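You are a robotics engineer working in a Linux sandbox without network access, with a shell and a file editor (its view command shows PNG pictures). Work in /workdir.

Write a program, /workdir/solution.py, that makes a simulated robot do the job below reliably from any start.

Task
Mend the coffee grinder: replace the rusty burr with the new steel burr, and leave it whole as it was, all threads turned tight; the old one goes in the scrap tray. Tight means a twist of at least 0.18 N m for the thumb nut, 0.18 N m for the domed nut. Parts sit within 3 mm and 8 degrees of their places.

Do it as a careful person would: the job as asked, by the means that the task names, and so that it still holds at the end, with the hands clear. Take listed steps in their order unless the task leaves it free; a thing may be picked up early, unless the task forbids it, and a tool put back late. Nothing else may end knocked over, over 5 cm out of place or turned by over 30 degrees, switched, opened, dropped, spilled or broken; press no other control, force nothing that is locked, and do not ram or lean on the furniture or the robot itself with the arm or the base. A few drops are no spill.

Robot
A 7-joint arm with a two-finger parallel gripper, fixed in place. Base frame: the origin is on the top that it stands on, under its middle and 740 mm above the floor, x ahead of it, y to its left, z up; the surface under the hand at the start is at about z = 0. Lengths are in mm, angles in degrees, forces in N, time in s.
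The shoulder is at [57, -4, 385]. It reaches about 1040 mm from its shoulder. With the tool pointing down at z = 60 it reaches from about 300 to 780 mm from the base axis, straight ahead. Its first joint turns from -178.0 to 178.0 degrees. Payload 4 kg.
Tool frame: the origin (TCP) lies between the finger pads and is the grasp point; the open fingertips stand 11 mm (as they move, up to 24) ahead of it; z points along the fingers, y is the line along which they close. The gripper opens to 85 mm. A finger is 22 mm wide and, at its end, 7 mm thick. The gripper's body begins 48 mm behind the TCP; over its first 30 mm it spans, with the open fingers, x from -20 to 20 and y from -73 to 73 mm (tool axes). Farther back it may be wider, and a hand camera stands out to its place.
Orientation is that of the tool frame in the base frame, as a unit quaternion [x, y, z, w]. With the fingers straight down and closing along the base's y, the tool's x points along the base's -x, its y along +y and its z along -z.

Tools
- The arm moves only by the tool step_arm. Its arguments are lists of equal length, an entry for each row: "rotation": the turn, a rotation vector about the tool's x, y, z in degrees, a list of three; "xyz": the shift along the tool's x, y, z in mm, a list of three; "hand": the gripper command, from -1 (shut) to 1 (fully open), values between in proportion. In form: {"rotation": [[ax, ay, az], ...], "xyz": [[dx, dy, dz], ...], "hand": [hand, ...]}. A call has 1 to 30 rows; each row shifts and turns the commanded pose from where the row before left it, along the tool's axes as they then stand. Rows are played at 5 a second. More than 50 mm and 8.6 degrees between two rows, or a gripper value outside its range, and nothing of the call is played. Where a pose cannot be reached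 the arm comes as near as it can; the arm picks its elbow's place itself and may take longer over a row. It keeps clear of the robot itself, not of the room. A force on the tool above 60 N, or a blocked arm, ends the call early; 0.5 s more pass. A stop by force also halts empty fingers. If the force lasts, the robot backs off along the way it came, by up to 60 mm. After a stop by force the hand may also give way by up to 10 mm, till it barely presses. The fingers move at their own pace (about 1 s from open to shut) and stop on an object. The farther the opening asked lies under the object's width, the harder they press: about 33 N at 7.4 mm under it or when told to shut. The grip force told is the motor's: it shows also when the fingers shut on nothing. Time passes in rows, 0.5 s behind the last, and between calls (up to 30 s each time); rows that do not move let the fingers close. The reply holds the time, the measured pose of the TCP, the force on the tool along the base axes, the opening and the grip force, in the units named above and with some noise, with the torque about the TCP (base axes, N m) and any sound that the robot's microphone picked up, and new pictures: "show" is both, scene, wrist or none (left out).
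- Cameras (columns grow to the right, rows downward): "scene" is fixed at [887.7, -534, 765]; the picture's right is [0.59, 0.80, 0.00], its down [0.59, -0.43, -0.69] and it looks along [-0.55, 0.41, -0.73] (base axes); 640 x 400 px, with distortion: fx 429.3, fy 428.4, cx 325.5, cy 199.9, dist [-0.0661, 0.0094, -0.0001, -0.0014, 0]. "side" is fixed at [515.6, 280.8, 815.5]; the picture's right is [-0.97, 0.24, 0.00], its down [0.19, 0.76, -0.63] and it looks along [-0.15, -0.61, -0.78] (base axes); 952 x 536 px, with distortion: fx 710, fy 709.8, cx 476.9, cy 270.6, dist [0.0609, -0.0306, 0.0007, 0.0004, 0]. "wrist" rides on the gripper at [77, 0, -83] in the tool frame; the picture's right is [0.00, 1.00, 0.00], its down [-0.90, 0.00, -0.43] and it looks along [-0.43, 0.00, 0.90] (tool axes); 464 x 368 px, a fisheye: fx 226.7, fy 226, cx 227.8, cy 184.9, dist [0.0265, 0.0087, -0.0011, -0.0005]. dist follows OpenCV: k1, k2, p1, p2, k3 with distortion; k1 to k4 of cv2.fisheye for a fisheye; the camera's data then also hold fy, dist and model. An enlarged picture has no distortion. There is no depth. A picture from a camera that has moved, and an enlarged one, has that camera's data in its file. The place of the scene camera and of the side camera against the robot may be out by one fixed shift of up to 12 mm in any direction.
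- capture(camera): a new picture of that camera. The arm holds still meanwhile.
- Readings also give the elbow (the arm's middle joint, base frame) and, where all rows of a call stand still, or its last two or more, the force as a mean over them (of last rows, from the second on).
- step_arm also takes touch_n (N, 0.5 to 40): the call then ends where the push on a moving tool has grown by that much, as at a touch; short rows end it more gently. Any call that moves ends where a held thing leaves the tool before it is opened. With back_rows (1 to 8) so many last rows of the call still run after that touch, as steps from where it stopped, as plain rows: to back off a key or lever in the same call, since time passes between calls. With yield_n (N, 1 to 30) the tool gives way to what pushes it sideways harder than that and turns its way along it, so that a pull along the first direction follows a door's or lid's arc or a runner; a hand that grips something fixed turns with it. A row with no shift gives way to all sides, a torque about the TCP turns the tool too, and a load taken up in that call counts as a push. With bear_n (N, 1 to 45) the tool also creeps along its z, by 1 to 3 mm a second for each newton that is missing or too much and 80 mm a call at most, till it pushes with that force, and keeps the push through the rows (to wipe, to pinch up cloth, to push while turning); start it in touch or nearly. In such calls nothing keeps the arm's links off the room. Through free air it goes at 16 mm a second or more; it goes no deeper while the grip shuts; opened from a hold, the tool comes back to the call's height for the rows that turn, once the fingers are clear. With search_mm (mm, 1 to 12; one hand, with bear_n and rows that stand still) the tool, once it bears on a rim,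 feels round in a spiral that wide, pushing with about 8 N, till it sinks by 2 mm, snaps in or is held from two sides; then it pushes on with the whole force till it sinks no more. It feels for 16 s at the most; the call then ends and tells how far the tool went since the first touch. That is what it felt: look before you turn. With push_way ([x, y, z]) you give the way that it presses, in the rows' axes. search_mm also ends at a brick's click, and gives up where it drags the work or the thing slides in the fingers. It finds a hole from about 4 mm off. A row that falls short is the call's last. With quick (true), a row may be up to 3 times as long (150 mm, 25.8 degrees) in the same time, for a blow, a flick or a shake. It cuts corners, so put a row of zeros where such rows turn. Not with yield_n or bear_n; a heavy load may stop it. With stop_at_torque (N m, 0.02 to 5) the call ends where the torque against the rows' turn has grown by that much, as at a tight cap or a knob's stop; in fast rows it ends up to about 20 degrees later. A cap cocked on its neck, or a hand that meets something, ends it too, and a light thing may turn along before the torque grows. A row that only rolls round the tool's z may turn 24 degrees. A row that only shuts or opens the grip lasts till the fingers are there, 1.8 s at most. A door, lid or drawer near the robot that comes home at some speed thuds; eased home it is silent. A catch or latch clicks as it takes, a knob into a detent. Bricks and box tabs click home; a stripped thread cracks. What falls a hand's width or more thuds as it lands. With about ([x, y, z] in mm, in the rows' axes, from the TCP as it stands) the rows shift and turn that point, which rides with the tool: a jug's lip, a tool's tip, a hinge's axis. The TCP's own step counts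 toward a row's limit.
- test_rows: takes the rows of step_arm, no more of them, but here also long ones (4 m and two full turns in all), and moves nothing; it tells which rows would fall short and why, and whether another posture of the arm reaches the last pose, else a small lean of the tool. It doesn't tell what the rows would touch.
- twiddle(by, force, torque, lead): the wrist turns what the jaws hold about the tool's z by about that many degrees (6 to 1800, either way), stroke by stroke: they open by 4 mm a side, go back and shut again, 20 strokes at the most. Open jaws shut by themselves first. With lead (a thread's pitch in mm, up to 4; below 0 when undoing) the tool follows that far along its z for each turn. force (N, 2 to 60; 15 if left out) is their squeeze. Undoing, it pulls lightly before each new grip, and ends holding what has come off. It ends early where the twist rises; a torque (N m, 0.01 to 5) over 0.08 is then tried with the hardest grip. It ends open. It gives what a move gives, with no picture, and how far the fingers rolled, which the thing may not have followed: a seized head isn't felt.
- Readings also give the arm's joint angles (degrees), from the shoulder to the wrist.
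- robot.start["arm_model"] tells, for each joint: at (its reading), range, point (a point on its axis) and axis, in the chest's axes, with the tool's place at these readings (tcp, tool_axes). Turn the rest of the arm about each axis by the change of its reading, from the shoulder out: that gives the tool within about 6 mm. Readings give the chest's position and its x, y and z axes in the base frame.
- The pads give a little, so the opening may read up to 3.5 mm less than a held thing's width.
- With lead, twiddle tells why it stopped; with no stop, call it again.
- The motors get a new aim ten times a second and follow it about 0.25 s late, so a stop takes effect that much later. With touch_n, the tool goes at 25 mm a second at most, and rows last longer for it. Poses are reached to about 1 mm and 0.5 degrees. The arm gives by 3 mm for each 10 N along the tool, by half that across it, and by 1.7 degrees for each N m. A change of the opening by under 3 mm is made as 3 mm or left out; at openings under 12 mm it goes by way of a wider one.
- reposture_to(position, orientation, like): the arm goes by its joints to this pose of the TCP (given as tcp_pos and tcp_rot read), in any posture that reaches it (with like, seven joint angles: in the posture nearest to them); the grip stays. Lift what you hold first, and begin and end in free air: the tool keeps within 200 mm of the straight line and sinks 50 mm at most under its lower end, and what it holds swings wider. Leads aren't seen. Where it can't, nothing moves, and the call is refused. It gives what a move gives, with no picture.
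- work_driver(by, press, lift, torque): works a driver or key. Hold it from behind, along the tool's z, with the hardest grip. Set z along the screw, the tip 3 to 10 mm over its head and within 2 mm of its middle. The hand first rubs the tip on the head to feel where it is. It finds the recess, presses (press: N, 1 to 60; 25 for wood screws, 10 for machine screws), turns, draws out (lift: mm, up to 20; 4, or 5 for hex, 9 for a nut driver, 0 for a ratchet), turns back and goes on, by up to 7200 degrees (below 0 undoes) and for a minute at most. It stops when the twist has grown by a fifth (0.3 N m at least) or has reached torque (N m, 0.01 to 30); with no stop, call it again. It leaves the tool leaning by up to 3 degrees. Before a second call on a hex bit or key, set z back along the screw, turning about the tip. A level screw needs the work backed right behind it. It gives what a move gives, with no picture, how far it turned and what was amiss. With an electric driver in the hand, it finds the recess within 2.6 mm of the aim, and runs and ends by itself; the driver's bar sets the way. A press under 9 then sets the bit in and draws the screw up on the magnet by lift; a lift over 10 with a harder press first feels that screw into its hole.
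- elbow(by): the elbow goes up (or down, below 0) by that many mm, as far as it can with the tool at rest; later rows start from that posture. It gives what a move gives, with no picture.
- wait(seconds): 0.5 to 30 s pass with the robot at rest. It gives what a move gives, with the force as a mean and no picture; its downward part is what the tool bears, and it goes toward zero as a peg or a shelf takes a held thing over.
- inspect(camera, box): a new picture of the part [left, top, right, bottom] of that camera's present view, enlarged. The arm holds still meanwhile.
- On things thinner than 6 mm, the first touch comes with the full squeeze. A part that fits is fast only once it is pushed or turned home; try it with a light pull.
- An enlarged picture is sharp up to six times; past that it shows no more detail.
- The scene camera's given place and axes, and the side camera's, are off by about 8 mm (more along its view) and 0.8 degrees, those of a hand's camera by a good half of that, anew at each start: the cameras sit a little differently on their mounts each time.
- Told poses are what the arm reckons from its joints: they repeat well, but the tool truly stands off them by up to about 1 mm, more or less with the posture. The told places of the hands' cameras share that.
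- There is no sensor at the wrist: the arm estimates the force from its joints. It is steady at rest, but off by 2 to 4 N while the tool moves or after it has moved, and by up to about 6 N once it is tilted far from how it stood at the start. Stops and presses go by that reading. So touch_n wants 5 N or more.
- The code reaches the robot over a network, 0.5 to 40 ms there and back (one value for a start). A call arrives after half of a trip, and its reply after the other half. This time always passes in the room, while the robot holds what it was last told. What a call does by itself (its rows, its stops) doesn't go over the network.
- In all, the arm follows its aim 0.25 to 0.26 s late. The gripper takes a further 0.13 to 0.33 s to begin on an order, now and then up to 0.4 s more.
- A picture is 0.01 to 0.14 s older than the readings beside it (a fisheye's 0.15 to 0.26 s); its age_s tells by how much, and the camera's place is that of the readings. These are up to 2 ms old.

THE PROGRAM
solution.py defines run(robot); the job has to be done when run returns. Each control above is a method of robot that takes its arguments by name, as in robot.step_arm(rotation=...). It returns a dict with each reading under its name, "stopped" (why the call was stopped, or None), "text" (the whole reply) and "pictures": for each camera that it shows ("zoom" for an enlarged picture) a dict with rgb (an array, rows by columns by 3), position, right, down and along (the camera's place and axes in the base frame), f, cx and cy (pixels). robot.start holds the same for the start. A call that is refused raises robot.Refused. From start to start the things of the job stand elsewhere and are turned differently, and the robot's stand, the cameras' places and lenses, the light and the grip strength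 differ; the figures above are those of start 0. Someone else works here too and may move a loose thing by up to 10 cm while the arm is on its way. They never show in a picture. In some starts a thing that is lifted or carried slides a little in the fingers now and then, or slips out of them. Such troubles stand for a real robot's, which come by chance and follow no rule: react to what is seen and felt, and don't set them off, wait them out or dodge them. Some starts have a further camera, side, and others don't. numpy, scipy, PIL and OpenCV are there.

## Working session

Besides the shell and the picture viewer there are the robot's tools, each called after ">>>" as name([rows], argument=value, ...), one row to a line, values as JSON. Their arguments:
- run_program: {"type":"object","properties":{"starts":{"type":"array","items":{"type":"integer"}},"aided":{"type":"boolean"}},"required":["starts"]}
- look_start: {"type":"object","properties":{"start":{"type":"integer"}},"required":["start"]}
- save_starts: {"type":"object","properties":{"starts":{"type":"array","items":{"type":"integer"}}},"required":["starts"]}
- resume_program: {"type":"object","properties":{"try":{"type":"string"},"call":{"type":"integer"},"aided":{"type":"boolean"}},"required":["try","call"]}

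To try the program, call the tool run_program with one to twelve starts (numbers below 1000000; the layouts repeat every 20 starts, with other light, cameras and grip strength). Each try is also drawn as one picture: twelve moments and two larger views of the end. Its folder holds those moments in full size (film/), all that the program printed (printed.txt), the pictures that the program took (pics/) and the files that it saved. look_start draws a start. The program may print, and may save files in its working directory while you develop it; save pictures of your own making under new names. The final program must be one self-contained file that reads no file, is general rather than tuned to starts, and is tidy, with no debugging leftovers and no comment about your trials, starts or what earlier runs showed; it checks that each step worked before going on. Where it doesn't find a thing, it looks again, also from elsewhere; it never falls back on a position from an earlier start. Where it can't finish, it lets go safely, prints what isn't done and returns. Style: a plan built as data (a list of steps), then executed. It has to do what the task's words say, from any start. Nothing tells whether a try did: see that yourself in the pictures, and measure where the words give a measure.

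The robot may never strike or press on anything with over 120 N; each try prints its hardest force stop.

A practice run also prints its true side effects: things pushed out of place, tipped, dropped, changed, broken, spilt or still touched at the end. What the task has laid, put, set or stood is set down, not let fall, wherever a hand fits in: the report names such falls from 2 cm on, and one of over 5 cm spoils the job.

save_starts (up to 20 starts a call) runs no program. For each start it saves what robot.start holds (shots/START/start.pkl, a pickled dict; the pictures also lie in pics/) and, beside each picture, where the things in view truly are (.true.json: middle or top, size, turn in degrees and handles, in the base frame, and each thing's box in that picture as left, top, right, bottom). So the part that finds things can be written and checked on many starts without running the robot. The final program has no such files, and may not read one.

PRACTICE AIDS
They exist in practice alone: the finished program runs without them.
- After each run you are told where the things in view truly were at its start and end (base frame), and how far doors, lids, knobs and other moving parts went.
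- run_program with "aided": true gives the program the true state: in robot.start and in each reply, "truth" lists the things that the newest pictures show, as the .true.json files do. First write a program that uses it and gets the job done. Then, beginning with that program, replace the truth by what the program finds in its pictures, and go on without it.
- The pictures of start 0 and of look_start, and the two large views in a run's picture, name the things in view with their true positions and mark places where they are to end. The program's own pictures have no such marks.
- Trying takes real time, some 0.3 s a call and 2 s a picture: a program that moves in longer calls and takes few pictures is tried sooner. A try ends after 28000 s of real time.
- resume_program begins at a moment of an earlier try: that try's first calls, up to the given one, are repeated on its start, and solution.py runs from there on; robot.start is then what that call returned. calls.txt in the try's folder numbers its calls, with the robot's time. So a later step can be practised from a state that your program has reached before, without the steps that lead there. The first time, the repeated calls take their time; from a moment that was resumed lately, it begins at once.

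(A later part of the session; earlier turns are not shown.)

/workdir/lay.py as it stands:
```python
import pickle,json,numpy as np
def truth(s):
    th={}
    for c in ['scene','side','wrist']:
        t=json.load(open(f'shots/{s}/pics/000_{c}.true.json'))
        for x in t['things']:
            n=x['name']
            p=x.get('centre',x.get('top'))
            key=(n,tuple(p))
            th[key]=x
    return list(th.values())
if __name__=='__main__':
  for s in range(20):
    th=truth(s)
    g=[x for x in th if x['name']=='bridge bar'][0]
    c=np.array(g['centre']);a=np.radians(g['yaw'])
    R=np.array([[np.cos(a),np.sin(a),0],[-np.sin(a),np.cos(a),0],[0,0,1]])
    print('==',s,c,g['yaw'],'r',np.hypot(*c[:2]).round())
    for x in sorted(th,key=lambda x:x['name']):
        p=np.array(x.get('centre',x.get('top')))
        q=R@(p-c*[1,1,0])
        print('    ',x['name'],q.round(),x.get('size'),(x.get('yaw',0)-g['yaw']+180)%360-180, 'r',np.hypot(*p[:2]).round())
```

View /workdir/v/all_wrist.png

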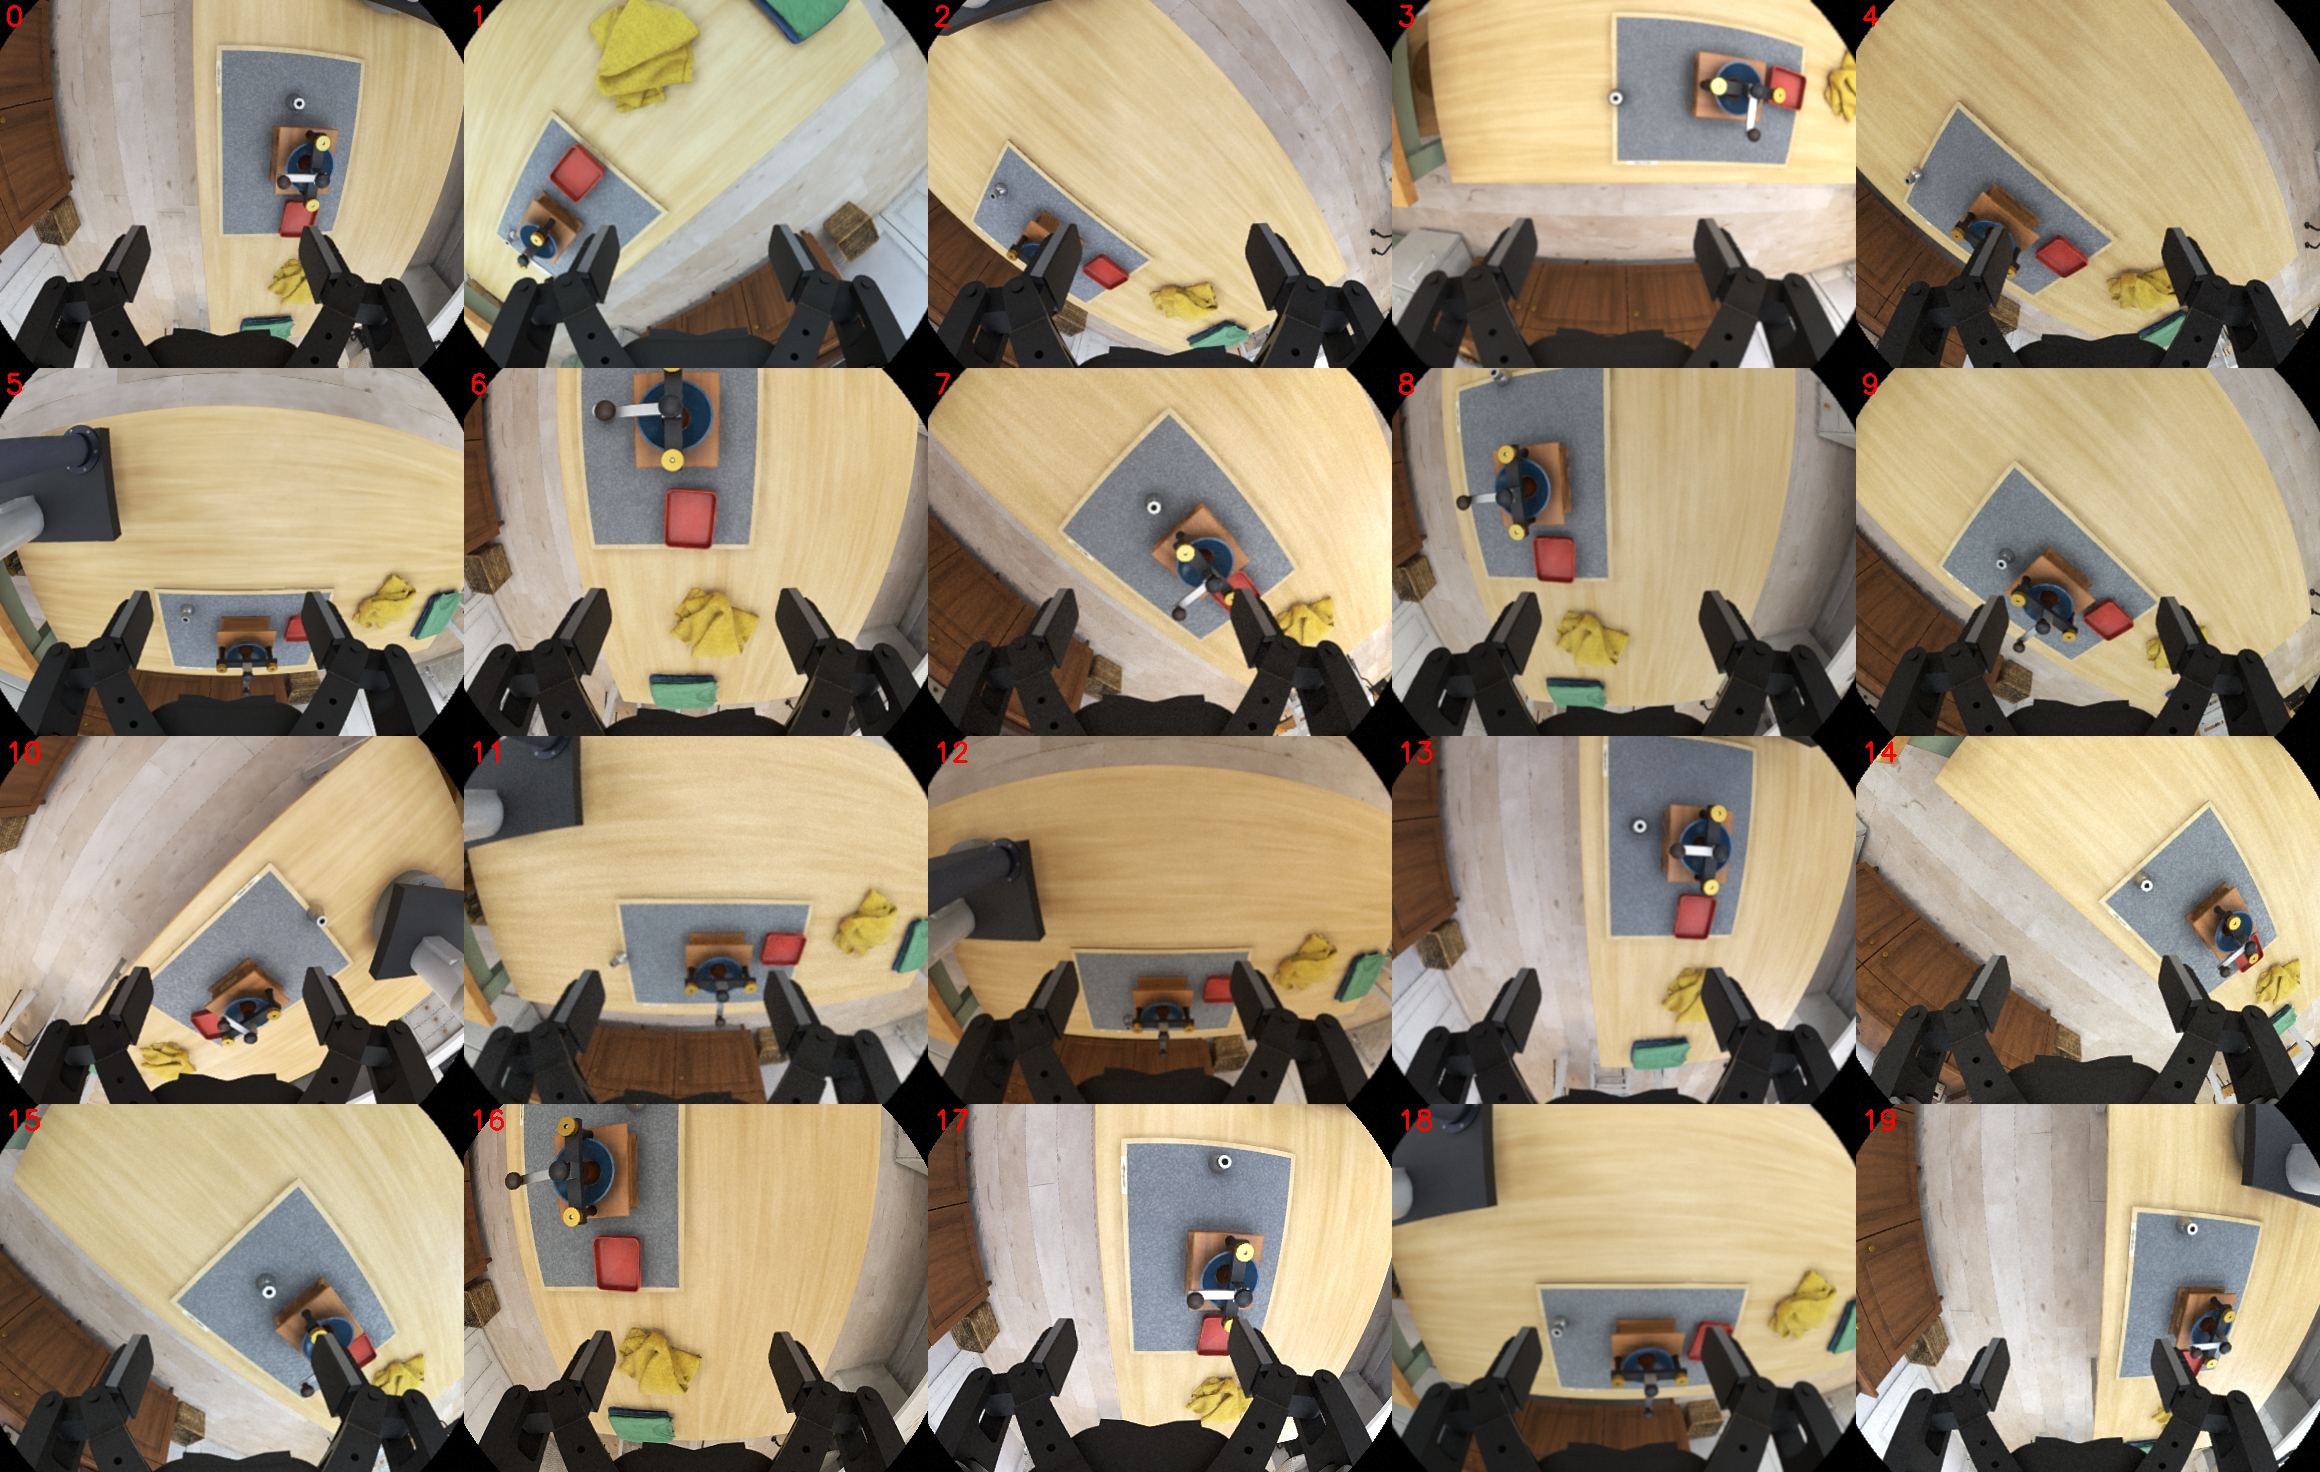

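View /workdir/v/all_scene.png

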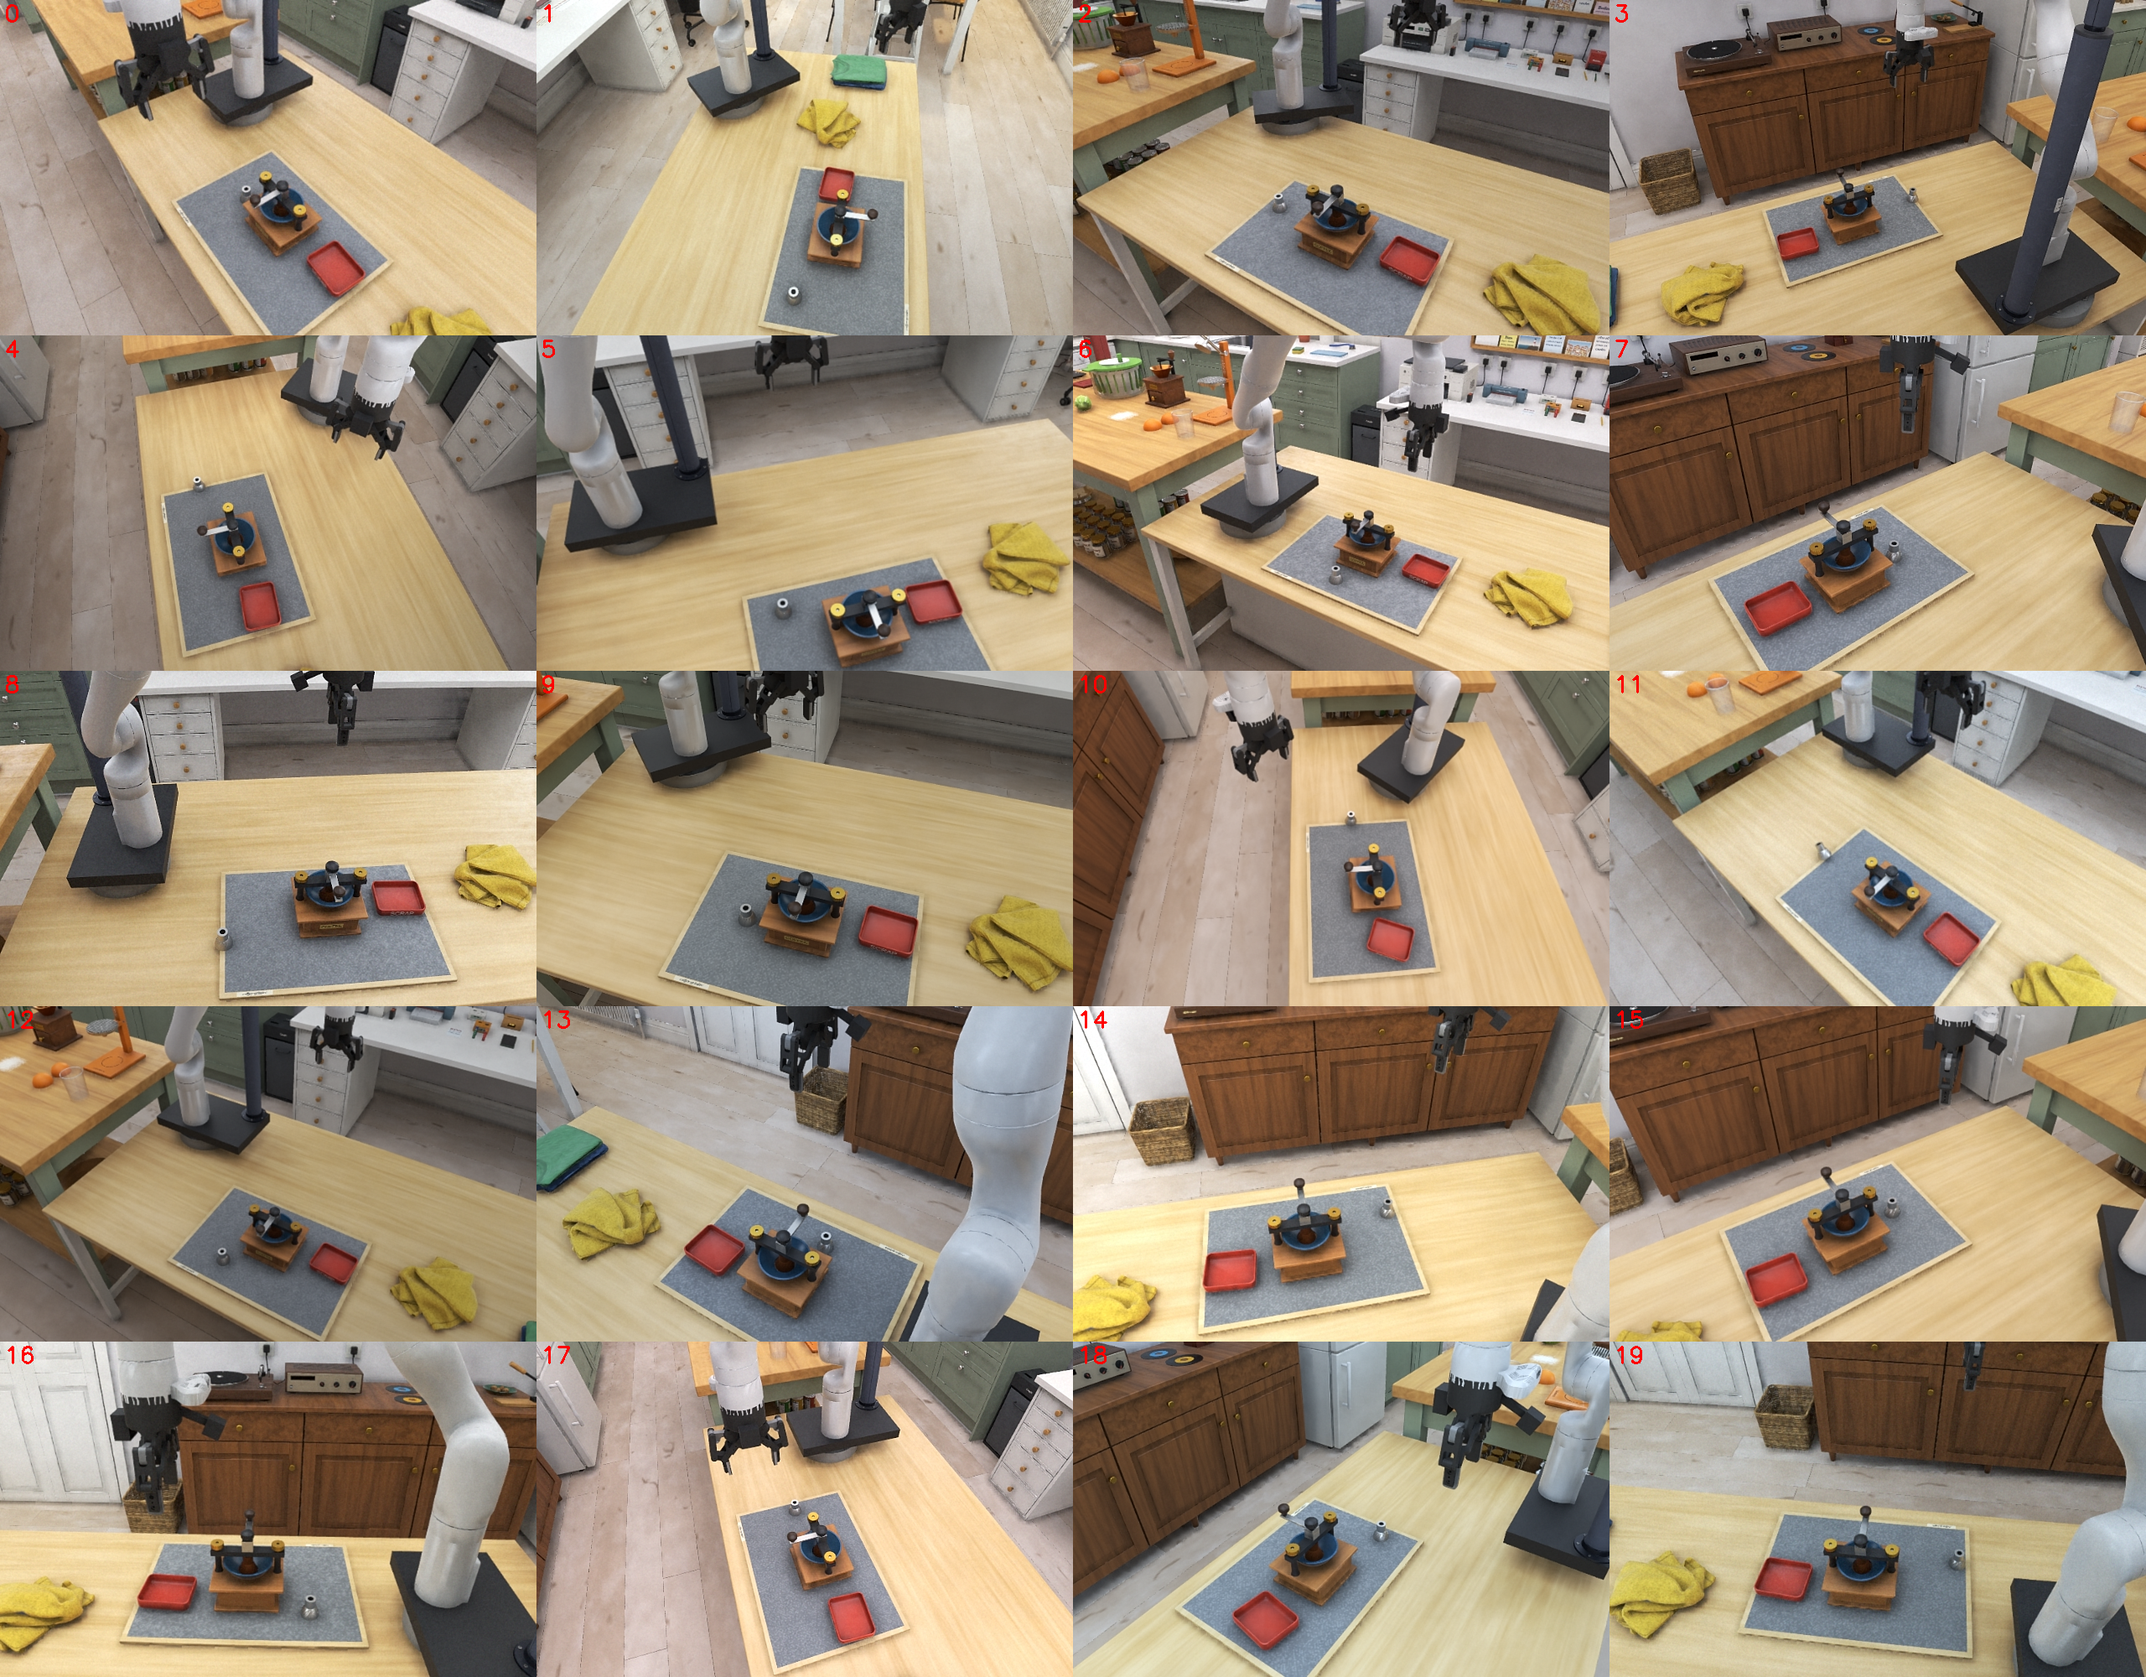

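```bash
cd /workdir; python3 -c "
from lay import *
for s in range(20):
    for x in truth(s):
        if 'new' in x['name']: print(s,x)
for x in truth(11): print(x)
import cv2
o=[]
for s in (11,10,3,4,8):
  r=[]
  for c in ('scene','side','wrist'):
    t=json.load(open(f'shots/{s}/pics/000_{c}.true.json'))
    b=[x for x in t['things'] if 'new' in x['name']]
    im=cv2.imread(f'shots/{s}/pics/000_{c}.png')
    if b:
      b=b[0]['box'];cx,cy=(b[0]+b[2])/2,(b[1]+b[3])/2
      r.append(cv2.resize(cv2.getRectSubPix(im,(70,70),(cx,cy)),(350,350),interpolation=cv2.INTER_CUBIC))
    else: r.append(np.zeros((350,350,3),np.uint8))
  o.append(np.vstack(r))
cv2.imwrite('v/a.png',np.hstack(o))
"
cat > solution.py <<'E'
import numpy as np
from scipy.spatial.transform import Rotation as Rot

def down(yaw, tilt=0):
    return Rot.from_euler('z', yaw, degrees=True)*Rot.from_quat([0,1,0,0])*Rot.from_euler('y',tilt,degrees=True)

class Arm:
    def __init__(s, robot):
        s.robot=robot; s.r=robot.start
        s.p=np.array(s.r['tcp_pos'],float); s.R=Rot.from_quat(s.r['tcp_rot']); s.hand=1
    def go(s,p,R=None,hand=None,step=45,**kw):
        R=s.R if R is None else R
        if hand is not None: s.hand=hand
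        p=np.array(p,float)
        rv=(s.R.inv()*R).as_rotvec()
        n=int(max(1,np.ceil(np.linalg.norm(p-s.p)/step),np.ceil(np.degrees(np.linalg.norm(rv))/8)))
        rot=[];xyz=[]
        for i in range(n):
            Ri=s.R*Rot.from_rotvec(rv*i/n)
            xyz.append(Ri.inv().apply((p-s.p)/n).tolist()); rot.append(np.degrees(rv/n).tolist())
        for i in range(0,n,30):
            s.r=s.robot.step_arm(rotation=rot[i:i+30],xyz=xyz[i:i+30],hand=[s.hand]*len(rot[i:i+30]),**kw)
        s.p=p;s.R=R
        print('go',p.round(1),s.r['tcp_pos'],s.r['tcp_rot'],s.r['stopped'],s.r['joint angles'])
        return s.r

def run(robot):
    a=Arm(robot)
    print(robot.start['truth'])
    print([m for m in dir(robot) if not m.startswith('_')])
    G=np.array([480,-195,0.])
    r=robot.inspect(camera='side',box=[330,240,500,440]); print(r['text']); print({k:v for k,v in r['pictures']['zoom'].items() if k!='rgb'})
    r=robot.inspect(camera='scene',box=[280,190,400,310])
    a.go(G+[0,0,230],down(0),show='wrist')
    print(a.r['text'])
    r=robot.inspect(camera='wrist',box=[132,84,332,284]); print({k:v for k,v in r['pictures']['zoom'].items() if k!='rgb'})
    a.go(G+[77,0,230],down(0),show='wrist')
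    r=robot.inspect(camera='wrist',box=[132,0,332,200])
    a.go(G+[-90,0,230],down(0))
    a.go([359-30,-217,120],down(0),show='wrist')
    r=robot.inspect(camera='wrist',box=[172,124,292,244])
    a.go([359-30,-217,230],down(0))
    a.go([480,-195+100,230],down(-90))
    a.go([480,-195+100,150],down(-90,-40),show='wrist')
    r=robot.inspect(camera='wrist',box=[132,84,332,284])
E
```

```text
0 {'name': 'new steel burr', 'centre': [359.0, -217.0, 30.0], 'size': [39.0, 37.0, 42.0], 'yaw': 147.0, 'tilt': 0, 'foot_top_z': [9.0, 51.0], 'box': [285, 92, 305, 112]}
1 {'name': 'new steel burr', 'centre': [741.0, -225.0, 30.0], 'size': [39.0, 37.0, 42.0], 'yaw': 171.0, 'tilt': 0, 'foot_top_z': [9.0, 51.0], 'box': [38, 228, 57, 248]}
2 {'name': 'new steel burr', 'centre': [506.0, -93.0, 30.0], 'size': [39.0, 37.0, 42.0], 'yaw': 79.0, 'tilt': 0, 'foot_top_z': [9.0, 51.0], 'box': [61, 182, 80, 201]}
3 {'name': 'new steel burr', 'centre': [479.0, 151.0, 30.0], 'size': [39.0, 37.0, 42.0], 'yaw': 28.0, 'tilt': 0, 'foot_top_z': [9.0, 51.0], 'box': [215, 88, 234, 107]}
4 {'name': 'new steel burr', 'centre': [538.0, -187.0, 30.0], 'size': [39.0, 37.0, 42.0], 'yaw': -167.0, 'tilt': 0, 'foot_top_z': [9.0, 51.0], 'box': [48, 166, 68, 186]}
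5 {'name': 'new steel burr', 'centre': [358.0, 326.0, 30.0], 'size': [39.0, 37.0, 42.0], 'yaw': 90.0, 'tilt': 0, 'foot_top_z': [9.0, 51.0], 'box': [180, 236, 195, 256]}
6 {'name': 'new steel burr', 'centre': [403.0, -122.0, 30.0], 'size': [39.0, 37.0, 42.0], 'yaw': 156.0, 'tilt': 0, 'foot_top_z': [9.0, 51.0], 'box': [126, 33, 154, 59]}
7 {'name': 'new steel burr', 'centre': [564.0, -66.0, 30.0], 'size': [39.0, 37.0, 42.0], 'yaw': 79.0, 'tilt': 0, 'foot_top_z': [9.0, 51.0], 'box': [217, 125, 236, 145]}
8 {'name': 'new steel burr', 'centre': [250.0, -259.0, 30.0], 'size': [39.0, 37.0, 42.0], 'yaw': 56.0, 'tilt': 0, 'foot_top_z': [9.0, 51.0], 'box': [90, -7, 125, 24]}
9 {'name': 'new steel burr', 'centre': [587.0, -75.0, 30.0], 'size': [39.0, 37.0, 42.0], 'yaw': -130.0, 'tilt': 0, 'foot_top_z': [9.0, 51.0], 'box': [141, 180, 160, 202]}
10 {'name': 'new steel burr', 'centre': [1.0, -268.0, 30.0], 'size': [39.0, 37.0, 42.0], 'yaw': 34.0, 'tilt': 0, 'foot_top_z': [9.0, 51.0], 'box': [306, 168, 328, 191]}
11 {'name': 'new steel burr', 'centre': [453.0, 230.0, 27.0], 'size': [39.0, 37.0, 42.0], 'yaw': -103.0, 'tilt': 27, 'foot_top_z': [-2.0, 56.0], 'box': [144, 213, 165, 233]}
12 {'name': 'new steel burr', 'centre': [456.0, 379.0, 30.0], 'size': [39.0, 37.0, 42.0], 'yaw': 175.0, 'tilt': 0, 'foot_top_z': [9.0, 51.0], 'box': [195, 278, 208, 295]}
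13 {'name': 'new steel burr', 'centre': [349.0, -162.0, 30.0], 'size': [39.0, 37.0, 42.0], 'yaw': 173.0, 'tilt': 0, 'foot_top_z': [9.0, 51.0], 'box': [237, 80, 256, 99]}
14 {'name': 'new steel burr', 'centre': [498.0, -182.0, 30.0], 'size': [39.0, 37.0, 42.0], 'yaw': 51.0, 'tilt': 0, 'foot_top_z': [9.0, 51.0], 'box': [278, 135, 297, 156]}
15 {'name': 'new steel burr', 'centre': [576.0, -87.0, 30.0], 'size': [39.0, 37.0, 42.0], 'yaw': -175.0, 'tilt': 0, 'foot_top_z': [9.0, 51.0], 'box': [255, 169, 276, 194]}
16 {'name': 'new steel burr', 'centre': [300.0, -31.0, 30.0], 'size': [39.0, 37.0, 42.0], 'yaw': 73.0, 'tilt': 0, 'foot_top_z': [9.0, 51.0], 'box': [156, -18, 185, 10]}
17 {'name': 'new steel burr', 'centre': [285.0, -208.0, 30.0], 'size': [39.0, 37.0, 42.0], 'yaw': 13.0, 'tilt': 0, 'foot_top_z': [9.0, 51.0], 'box': [279, 48, 306, 72]}
18 {'name': 'new steel burr', 'centre': [391.0, 288.0, 30.0], 'size': [39.0, 37.0, 42.0], 'yaw': 86.0, 'tilt': 0, 'foot_top_z': [9.0, 51.0], 'box': [160, 210, 178, 233]}
19 {'name': 'new steel burr', 'centre': [222.0, -219.0, 30.0], 'size': [39.0, 37.0, 42.0], 'yaw': 29.0, 'tilt': 0, 'foot_top_z': [9.0, 51.0], 'box': [319, 112, 342, 132]}
{'name': 'new steel burr', 'centre': [453.0, 230.0, 27.0], 'size': [39.0, 37.0, 42.0], 'yaw': -103.0, 'tilt': 27, 'foot_top_z': [-2.0, 56.0], 'box': [144, 213, 165, 233]}
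{'name': 'bridge bar', 'centre': [445.0, 480.0, 119.0], 'size': [152.0, 22.0, 12.0], 'yaw': 90.0, 'tilt': 0, 'foot_top_z': [113.0, 125.0], 'box': [220, 241, 292, 253]}
{'name': 'grinder crank', 'centre': [482.0, 480.0, 150.0], 'size': [24.0, 95.0, 51.0], 'yaw': 90.0, 'tilt': 0, 'foot_top_z': [125.0, 176.0], 'box': [251, 245, 264, 292]}
{'name': 'thumb nut', 'centre': [445.0, 418.0, 132.0], 'size': [26.0, 25.0, 15.0], 'yaw': 90.0, 'tilt': 0, 'foot_top_z': [125.0, 140.0], 'box': [220, 247, 234, 259]}
{'name': 'thumb nut', 'centre': [445.0, 542.0, 132.0], 'size': [26.0, 25.0, 15.0], 'yaw': 90.0, 'tilt': 0, 'foot_top_z': [125.0, 140.0], 'box': [279, 244, 293, 257]}
{'name': 'domed nut', 'centre': [445.0, 480.0, 160.0], 'size': [26.0, 25.0, 20.0], 'yaw': 90.0, 'tilt': 0, 'foot_top_z': [150.0, 170.0], 'box': [252, 255, 266, 267]}
{'name': 'rusty burr', 'centre': [445.0, 480.0, 90.0], 'size': [39.0, 37.0, 42.0], 'yaw': 90.0, 'tilt': 0, 'foot_top_z': [69.0, 111.0], 'box': [246, 227, 263, 242]}
{'name': 'mend scrap', 'top': [425.0, 652.0, 13.0], 'size': [104.0, 84.0], 'yaw': 86.0}
{'name': 'blue coffee grinder', 'centre': [445.0, 480.0, 85.0], 'size': [150.0, 134.0, 152.0], 'yaw': 90.0, 'tilt': 0, 'foot_top_z': [9.0, 161.0], 'box': [222, 196, 289, 259]}
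```

View /workdir/v/a.png

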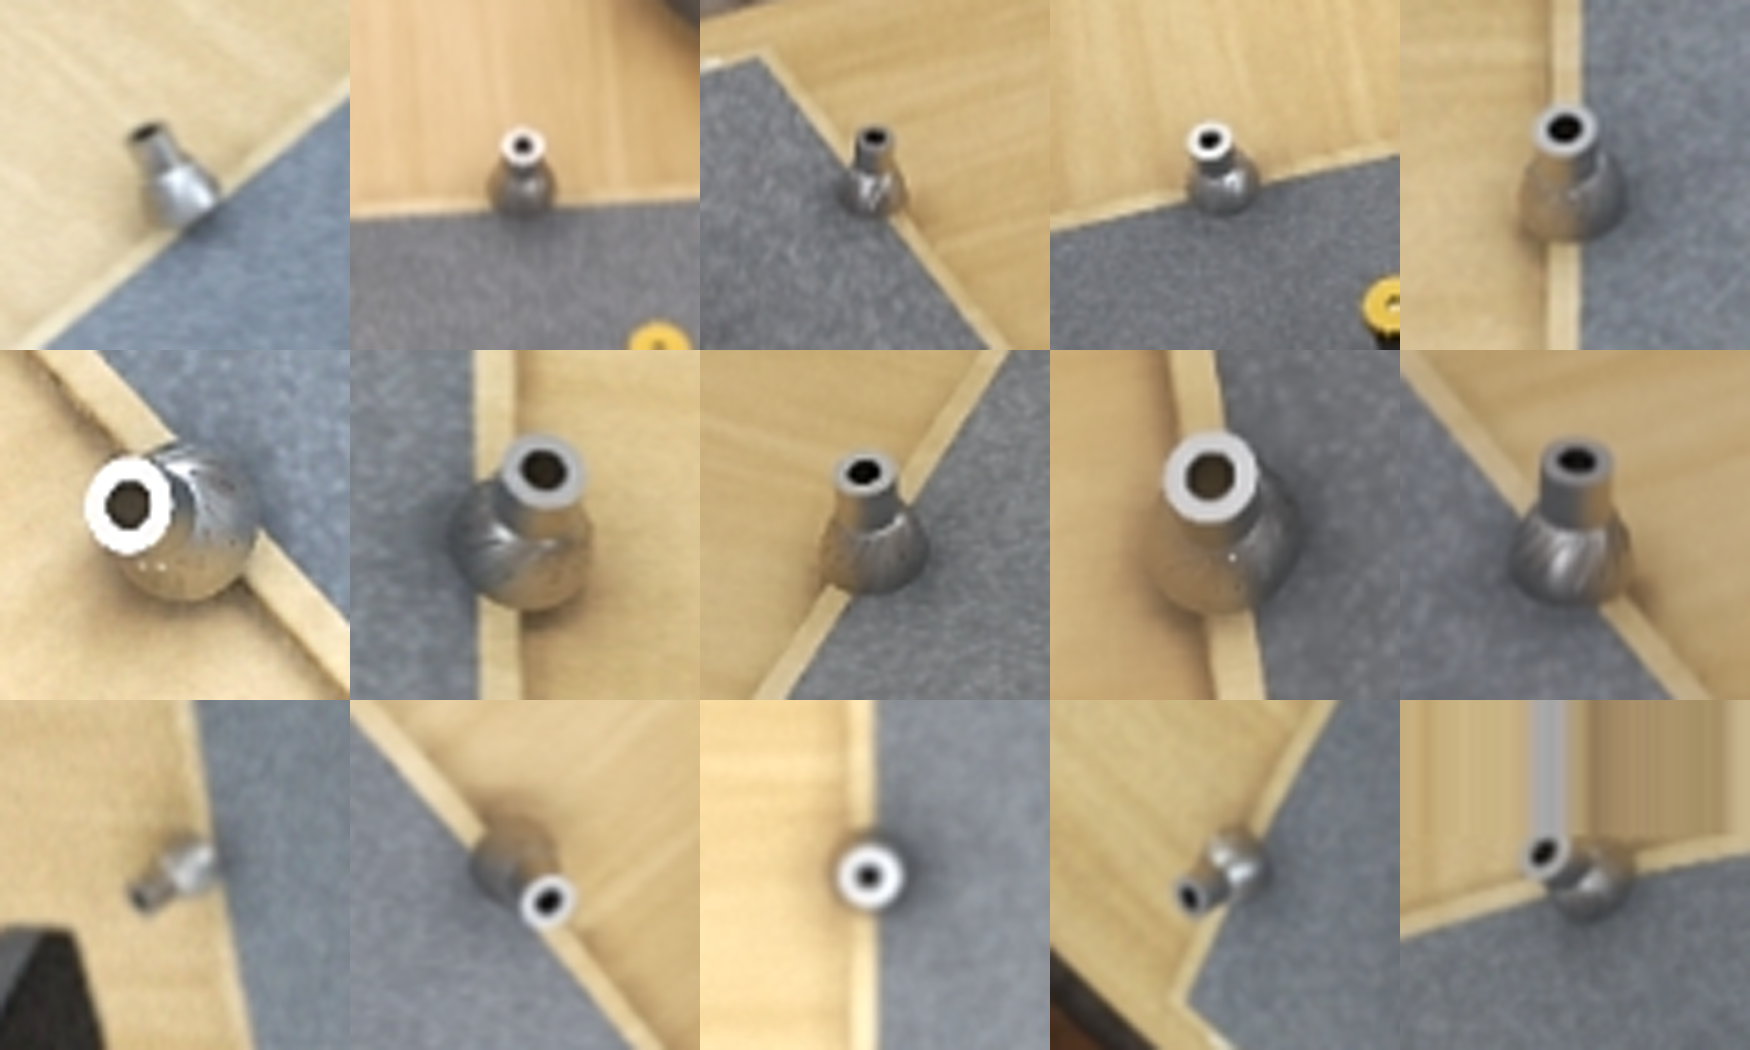

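>>> run_program(starts=[0], aided=true)

```text
start 0: the program ran to its end; ended at 11 s after 13 calls; force stops 0; side effects: none; picture: runs/002_start0/film.png
truly, at the start (base frame, mm): new steel burr middle [359.0, -217.0, 30.0], turned 147.0 degrees; bridge bar middle [480.0, -195.0, 119.0], turned 0.0 degrees; grinder crank middle [480.0, -232.0, 150.0], turned 0.0 degrees; thumb nut middle [418.0, -195.0, 132.0], turned 0.0 degrees; thumb nut middle [542.0, -195.0, 132.0], turned 0.0 degrees; domed nut middle [480.0, -195.0, 160.0], turned 0.0 degrees; rusty burr middle [480.0, -195.0, 90.0], turned 0.0 degrees; mend scrap top [652.0, -175.0, 13.0], turned -4.0 degrees; blue coffee grinder middle [480.0, -195.0, 85.0], turned 0.0 degrees; grey project board middle [480.0, -215.0, 5.0], turned 0.0 degrees
truly, at the end (base frame, mm): new steel burr middle [359.0, -217.0, 30.0], turned 147.0 degrees; bridge bar middle [480.0, -195.0, 119.0], turned 0.0 degrees; grinder crank middle [480.0, -232.0, 150.0], turned 0.0 degrees; thumb nut middle [418.0, -195.0, 132.0], turned 0.0 degrees; thumb nut middle [542.0, -195.0, 132.0], turned 0.0 degrees; domed nut middle [480.0, -195.0, 160.0], turned 0.0 degrees; rusty burr middle [480.0, -195.0, 90.0], turned 0.0 degrees; mend scrap top [652.0, -175.0, 13.0], turned -4.0 degrees; blue coffee grinder middle [480.0, -195.0, 85.0], turned 0.0 degrees; grey project board middle [480.0, -215.0, 5.0], turned 0.0 degrees; scrap tray middle [652.0, -175.0, 21.0], turned -4.0 degrees
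5.0, 140.0]}, {'name': 'domed nut', 'centre': [480.0, -195.0, 160.0], 'size': [26.0, 25.0, 20.0], 'yaw': 0.0, 'tilt': 0, 'foot_top_z': [150.0, 170.0]}, {'name': 'rusty burr', 'centre': [480.0, -195.0, 90.0], 'size': [39.0, 37.0, 42.0], 'yaw': 0.0, 'tilt': 0, 'foot_top_z': [69.0, 111.0]}, {'name': 'mend scrap', 'top': [652.0, -175.0, 13.0], 'size': [104.0, 84.0], 'yaw': -4.0}, {'name': 'blue coffee grinder', 'centre': [480.0, -195.0, 85.0], 'size': [150.0, 134.0, 152.0], 'yaw': 0.0, 'tilt': 0, 'foot_top_z': [9.0, 161.0]}, {'name': 'grey project board', 'centre': [480.0, -215.0, 5.0], 'size': [480.0, 340.0, 9.0], 'yaw': 0.0, 'tilt': 0, 'foot_top_z': [0.0, 9.0]}]
['Refused', 'start']
2.69 times; it has an f, cx and cy of its own
{'position': array([515.6, 280.8, 815.5]), 'right': array([-0.9707,  0.2401,  0.    ]), 'down': array([ 0.1871,  0.7566, -0.6265]), 'along': array([-0.1504, -0.6081, -0.7794]), 'f': 1910.9, 'cx': 642.0, 'cy': 82.3, 'age_s': 0.109}
go [ 480. -195.  230.] [479.2, -194.7, 228.9] [0.0, 1.0, 0.0, -0.001] None [-17.1, 32.1, 11.8, 98.6, -8.1, 50.2, -147.6]
time_s: 1.9
tcp_pos: [479.2, -194.7, 228.9]
tcp_rot: [0.0, 1.0, 0.0, -0.001]
contact_force: [0.3, 2.3, 0.6]
torque: [-0.19, -0.04, 0.06]
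opening: 85.2
gripper_force: 0.1
joint angles: [-17.1, 32.1, 11.8, 98.6, -8.1, 50.2, -147.6]
elbow: [273.0, -70.9, 741.0]
joints allow a turn about the tool's z of: [80.0, -360.0]
chest position: [0.0, -0.2, 385.0]
chest axes: [[1.0, 0.0001, 0.0], [-0.0001, 1.0, 0.0], [0.0, 0.0, 1.0]]
{'position': array([ 403. , -195.1,  312.5]), 'right': array([ 3.e-04,  1.e+00, -3.e-04]), 'down': array([ 9.036e-01, -2.000e-04,  4.284e-01]), 'along': array([ 4.284e-01, -5.000e-04, -9.036e-01]), 'f': 458.5, 'cx': 220.8, 'cy': 234.2, 'age_s': 0.196}
go [ 557. -195.  230.] [557.3, -194.8, 229.0] [0.0, 1.0, 0.0, -0.003] None [-14.2, 40.1, 12.6, 82.8, -9.4, 58.4, -151.1]
go [ 390. -195.  230.] [389.1, -195.2, 229.4] [0.0, 1.0, 0.0, 0.001] None [-20.8, 23.8, 13.5, 114.0, -8.1, 43.0, -141.0]
go [ 329. -217.  120.] [328.5, -217.5, 119.3] [0.0, 1.0, 0.001, 0.0] None [-34.4, 35.6, 6.7, 125.9, -12.2, 19.1, -128.7]
go [ 329. -217.  230.] [328.0, -216.8, 229.9] [0.0, 1.0, 0.0, 0.001] None [-28.1, 19.9, 14.2, 120.7, -7.5, 40.2, -132.8]
go [480. -95. 230.] [465.1, -106.1, 229.6] [0.651, 0.759, -0.001, 0.002] None [26.6, 87.4, 120.4, 108.6, -76.8, 117.5, -175.4]
go [480. -95. 150.] [463.4, -107.8, 221.3] [0.648, 0.76, -0.021, 0.028] None [28.0, 91.1, 123.4, 111.0, -78.5, 117.4, -175.2]
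```

```bash
cd /workdir; ls -R runs/002_start0 | head -80; cat runs/002_start0/calls.txt | cut -c1-300; head -c 3000 runs/002_start0/printed.txt
```

```text
runs/002_start0:
calls.txt
film
film.png
pics
printed.txt
solution.py

runs/002_start0/film:
00_0s.png
01_0s.png
02_5s.png
03_5s.png
04_5s.png
05_5s.png
06_11s.png
07_11s.png
08_11s.png
09_11s.png
10_11s.png
11_11s.png

runs/002_start0/pics:
000_scene.json
000_scene.png
000_side.json
000_side.png
000_wrist.json
000_wrist.png
001_zoom.json
001_zoom.png
002_zoom.json
002_zoom.png
003_wrist.json
003_wrist.png
004_zoom.json
004_zoom.png
005_wrist.json
005_wrist.png
006_zoom.json
006_zoom.png
008_wrist.json
008_wrist.png
010_zoom.json
010_zoom.png
013_wrist.json
013_wrist.png
015_zoom.json
015_zoom.png
1 0.0 s inspect
2 0.1 s inspect
3 1.9 s step_arm
4 1.9 s inspect
5 2.9 s step_arm
6 2.9 s inspect
7 4.3 s step_arm
8 5.5 s step_arm
9 5.5 s inspect
10 6.6 s step_arm
11 10.1 s step_arm
12 10.8 s step_arm
13 10.8 s inspect
[{'name': 'new steel burr', 'centre': [359.0, -217.0, 30.0], 'size': [39.0, 37.0, 42.0], 'yaw': 147.0, 'tilt': 0, 'foot_top_z': [9.0, 51.0]}, {'name': 'bridge bar', 'centre': [480.0, -195.0, 119.0], 'size': [152.0, 22.0, 12.0], 'yaw': 0.0, 'tilt': 0, 'foot_top_z': [113.0, 125.0]}, {'name': 'grinder crank', 'centre': [480.0, -232.0, 150.0], 'size': [24.0, 95.0, 51.0], 'yaw': 0.0, 'tilt': 0, 'foot_top_z': [125.0, 176.0]}, {'name': 'thumb nut', 'centre': [418.0, -195.0, 132.0], 'size': [26.0, 25.0, 15.0], 'yaw': 0.0, 'tilt': 0, 'foot_top_z': [125.0, 140.0]}, {'name': 'thumb nut', 'centre': [542.0, -195.0, 132.0], 'size': [26.0, 25.0, 15.0], 'yaw': 0.0, 'tilt': 0, 'foot_top_z': [125.0, 140.0]}, {'name': 'domed nut', 'centre': [480.0, -195.0, 160.0], 'size': [26.0, 25.0, 20.0], 'yaw': 0.0, 'tilt': 0, 'foot_top_z':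 [150.0, 170.0]}, {'name': 'rusty burr', 'centre': [480.0, -195.0, 90.0], 'size': [39.0, 37.0, 42.0], 'yaw': 0.0, 'tilt': 0, 'foot_top_z': [69.0, 111.0]}, {'name': 'mend scrap', 'top': [652.0, -175.0, 13.0], 'size': [104.0, 84.0], 'yaw': -4.0}, {'name': 'blue coffee grinder', 'centre': [480.0, -195.0, 85.0], 'size': [150.0, 134.0, 152.0], 'yaw': 0.0, 'tilt': 0, 'foot_top_z': [9.0, 161.0]}, {'name': 'grey project board', 'centre': [480.0, -215.0, 5.0], 'size': [480.0, 340.0, 9.0], 'yaw': 0.0, 'tilt': 0, 'foot_top_z': [0.0, 9.0]}]
['Refused', 'start']
2.69 times; it has an f, cx and cy of its own
{'position': array([515.6, 280.8, 815.5]), 'right': array([-0.9707,  0.2401,  0.    ]), 'down': array([ 0.1871,  0.7566, -0.6265]), 'along': array([-0.1504, -0.6081, -0.7794]), 'f': 1910.9, 'cx': 642.0, 'cy': 82.3, 'age_s': 0.109}
go [ 480. -195.  230.] [479.2, -194.7, 228.9] [0.0, 1.0, 0.0, -0.001] None [-17.1, 32.1, 11.8, 98.6, -8.1, 50.2, -147.6]
time_s: 1.9
tcp_pos: [479.2, -194.7, 228.9]
tcp_rot: [0.0, 1.0, 0.0, -0.001]
contact_force: [0.3, 2.3, 0.6]
torque: [-0.19, -0.04, 0.06]
opening: 85.2
gripper_force: 0.1
joint angles: [-17.1, 32.1, 11.8, 98.6, -8.1, 50.2, -147.6]
elbow: [273.0, -70.9, 741.0]
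joints allow a turn about the tool's z of: [80.0, -360.0]
chest position: [0.0, -0.2, 385.0]
chest axes: [[1.0, 0.0001, 0.0], [-0.0001, 1.0, 0.0], [0.0, 0.0, 1.0]]
{'position': array([ 403. , -195.1,  312.5]), 'right': array([ 3.e-04,  1.e+00, -3.e-04]), 'down': array([ 9.036e-01, -2.000e-04,  4.284e-01]), 'along': array([ 4.284e-01, -5.000e-04, -9.036e-01]), 'f': 458.5, 'cx': 220.8, 'cy': 234.2, 'age_s': 0.196}
go [ 557. -195.  230.] [557.3, -194.8, 229.0] [0.0, 1.0, 0.0, -0.003] None [-14.2, 40.1, 12.6, 82.8, -9.4, 58.4, -151.1]
go [ 390. -195.  230.] [389.1, -195.2, 229.4] [0.0, 1.0, 0.0, 0.001] None [-20.8, 23.8, 13.5, 114.0, -8.1, 43.0, -141.0]
go [ 329. -217.  120.] [328.5, -217.5, 119.3] [0.0, 1.0, 0.001, 0.0] None [-34.4, 35.6, 6.7, 125.9, -12.2, 19.1, -128.7]
go [ 329. -217.  230.] [328.0, -216.8, 229.9] [0.0, 1.0, 0.0, 0.001] None [-28.1, 19.9, 14.2, 120.7, -7.5, 40.2, -132.8]
go [480. -95. 230.] [465.1, -106.1, 229.6] [0.651, 0.759, -0.001, 0
```

View /workdir/runs/002_start0/film.png

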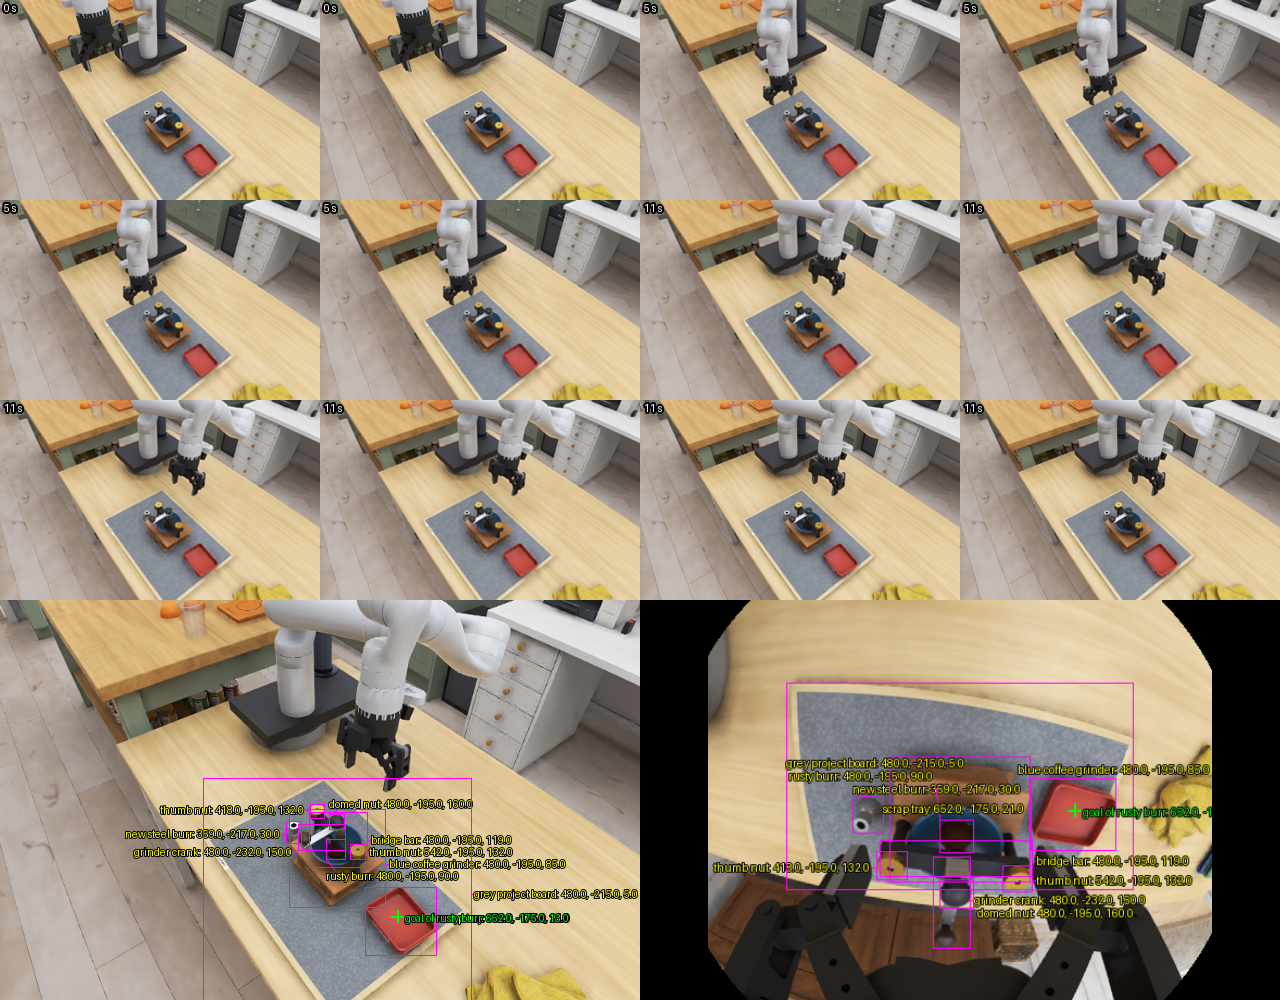

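```bash
cd /workdir; cat > mont.py <<'E'
import sys,cv2,numpy as np,os
def mont(files,out,cols=3,size=600):
    ims=[]
    for f in files:
        im=cv2.imread(f) if isinstance(f,str) else f
        k=size/max(im.shape[:2]); im=cv2.resize(im,None,fx=k,fy=k,interpolation=cv2.INTER_CUBIC if k>1 else cv2.INTER_AREA)
        c=np.zeros((size,size,3),np.uint8); c[:im.shape[0],:im.shape[1]]=im[:size,:size]
        if isinstance(f,str): cv2.putText(c,f.split('/')[-3][-11:]+' '+os.path.basename(f) if f.count('/')>1 else f,(4,16),0,0.5,(0,255,0),1)
        ims.append(c)
    while len(ims)%cols: ims.append(np.zeros((size,size,3),np.uint8))
    cv2.imwrite(out,np.vstack([np.hstack(ims[i:i+cols]) for i in range(0,len(ims),cols)]))
if __name__=='__main__':
    mont(sys.argv[4:],sys.argv[1],int(sys.argv[2]),int(sys.argv[3]))
E
P=runs/002_start0/pics; python3 mont.py v/a.png 3 660 $P/*_zoom.png $P/003_wrist.png $P/005_wrist.png $P/008_wrist.png; file $P/*zoom.png
```

```text
bash: file: command not found
```

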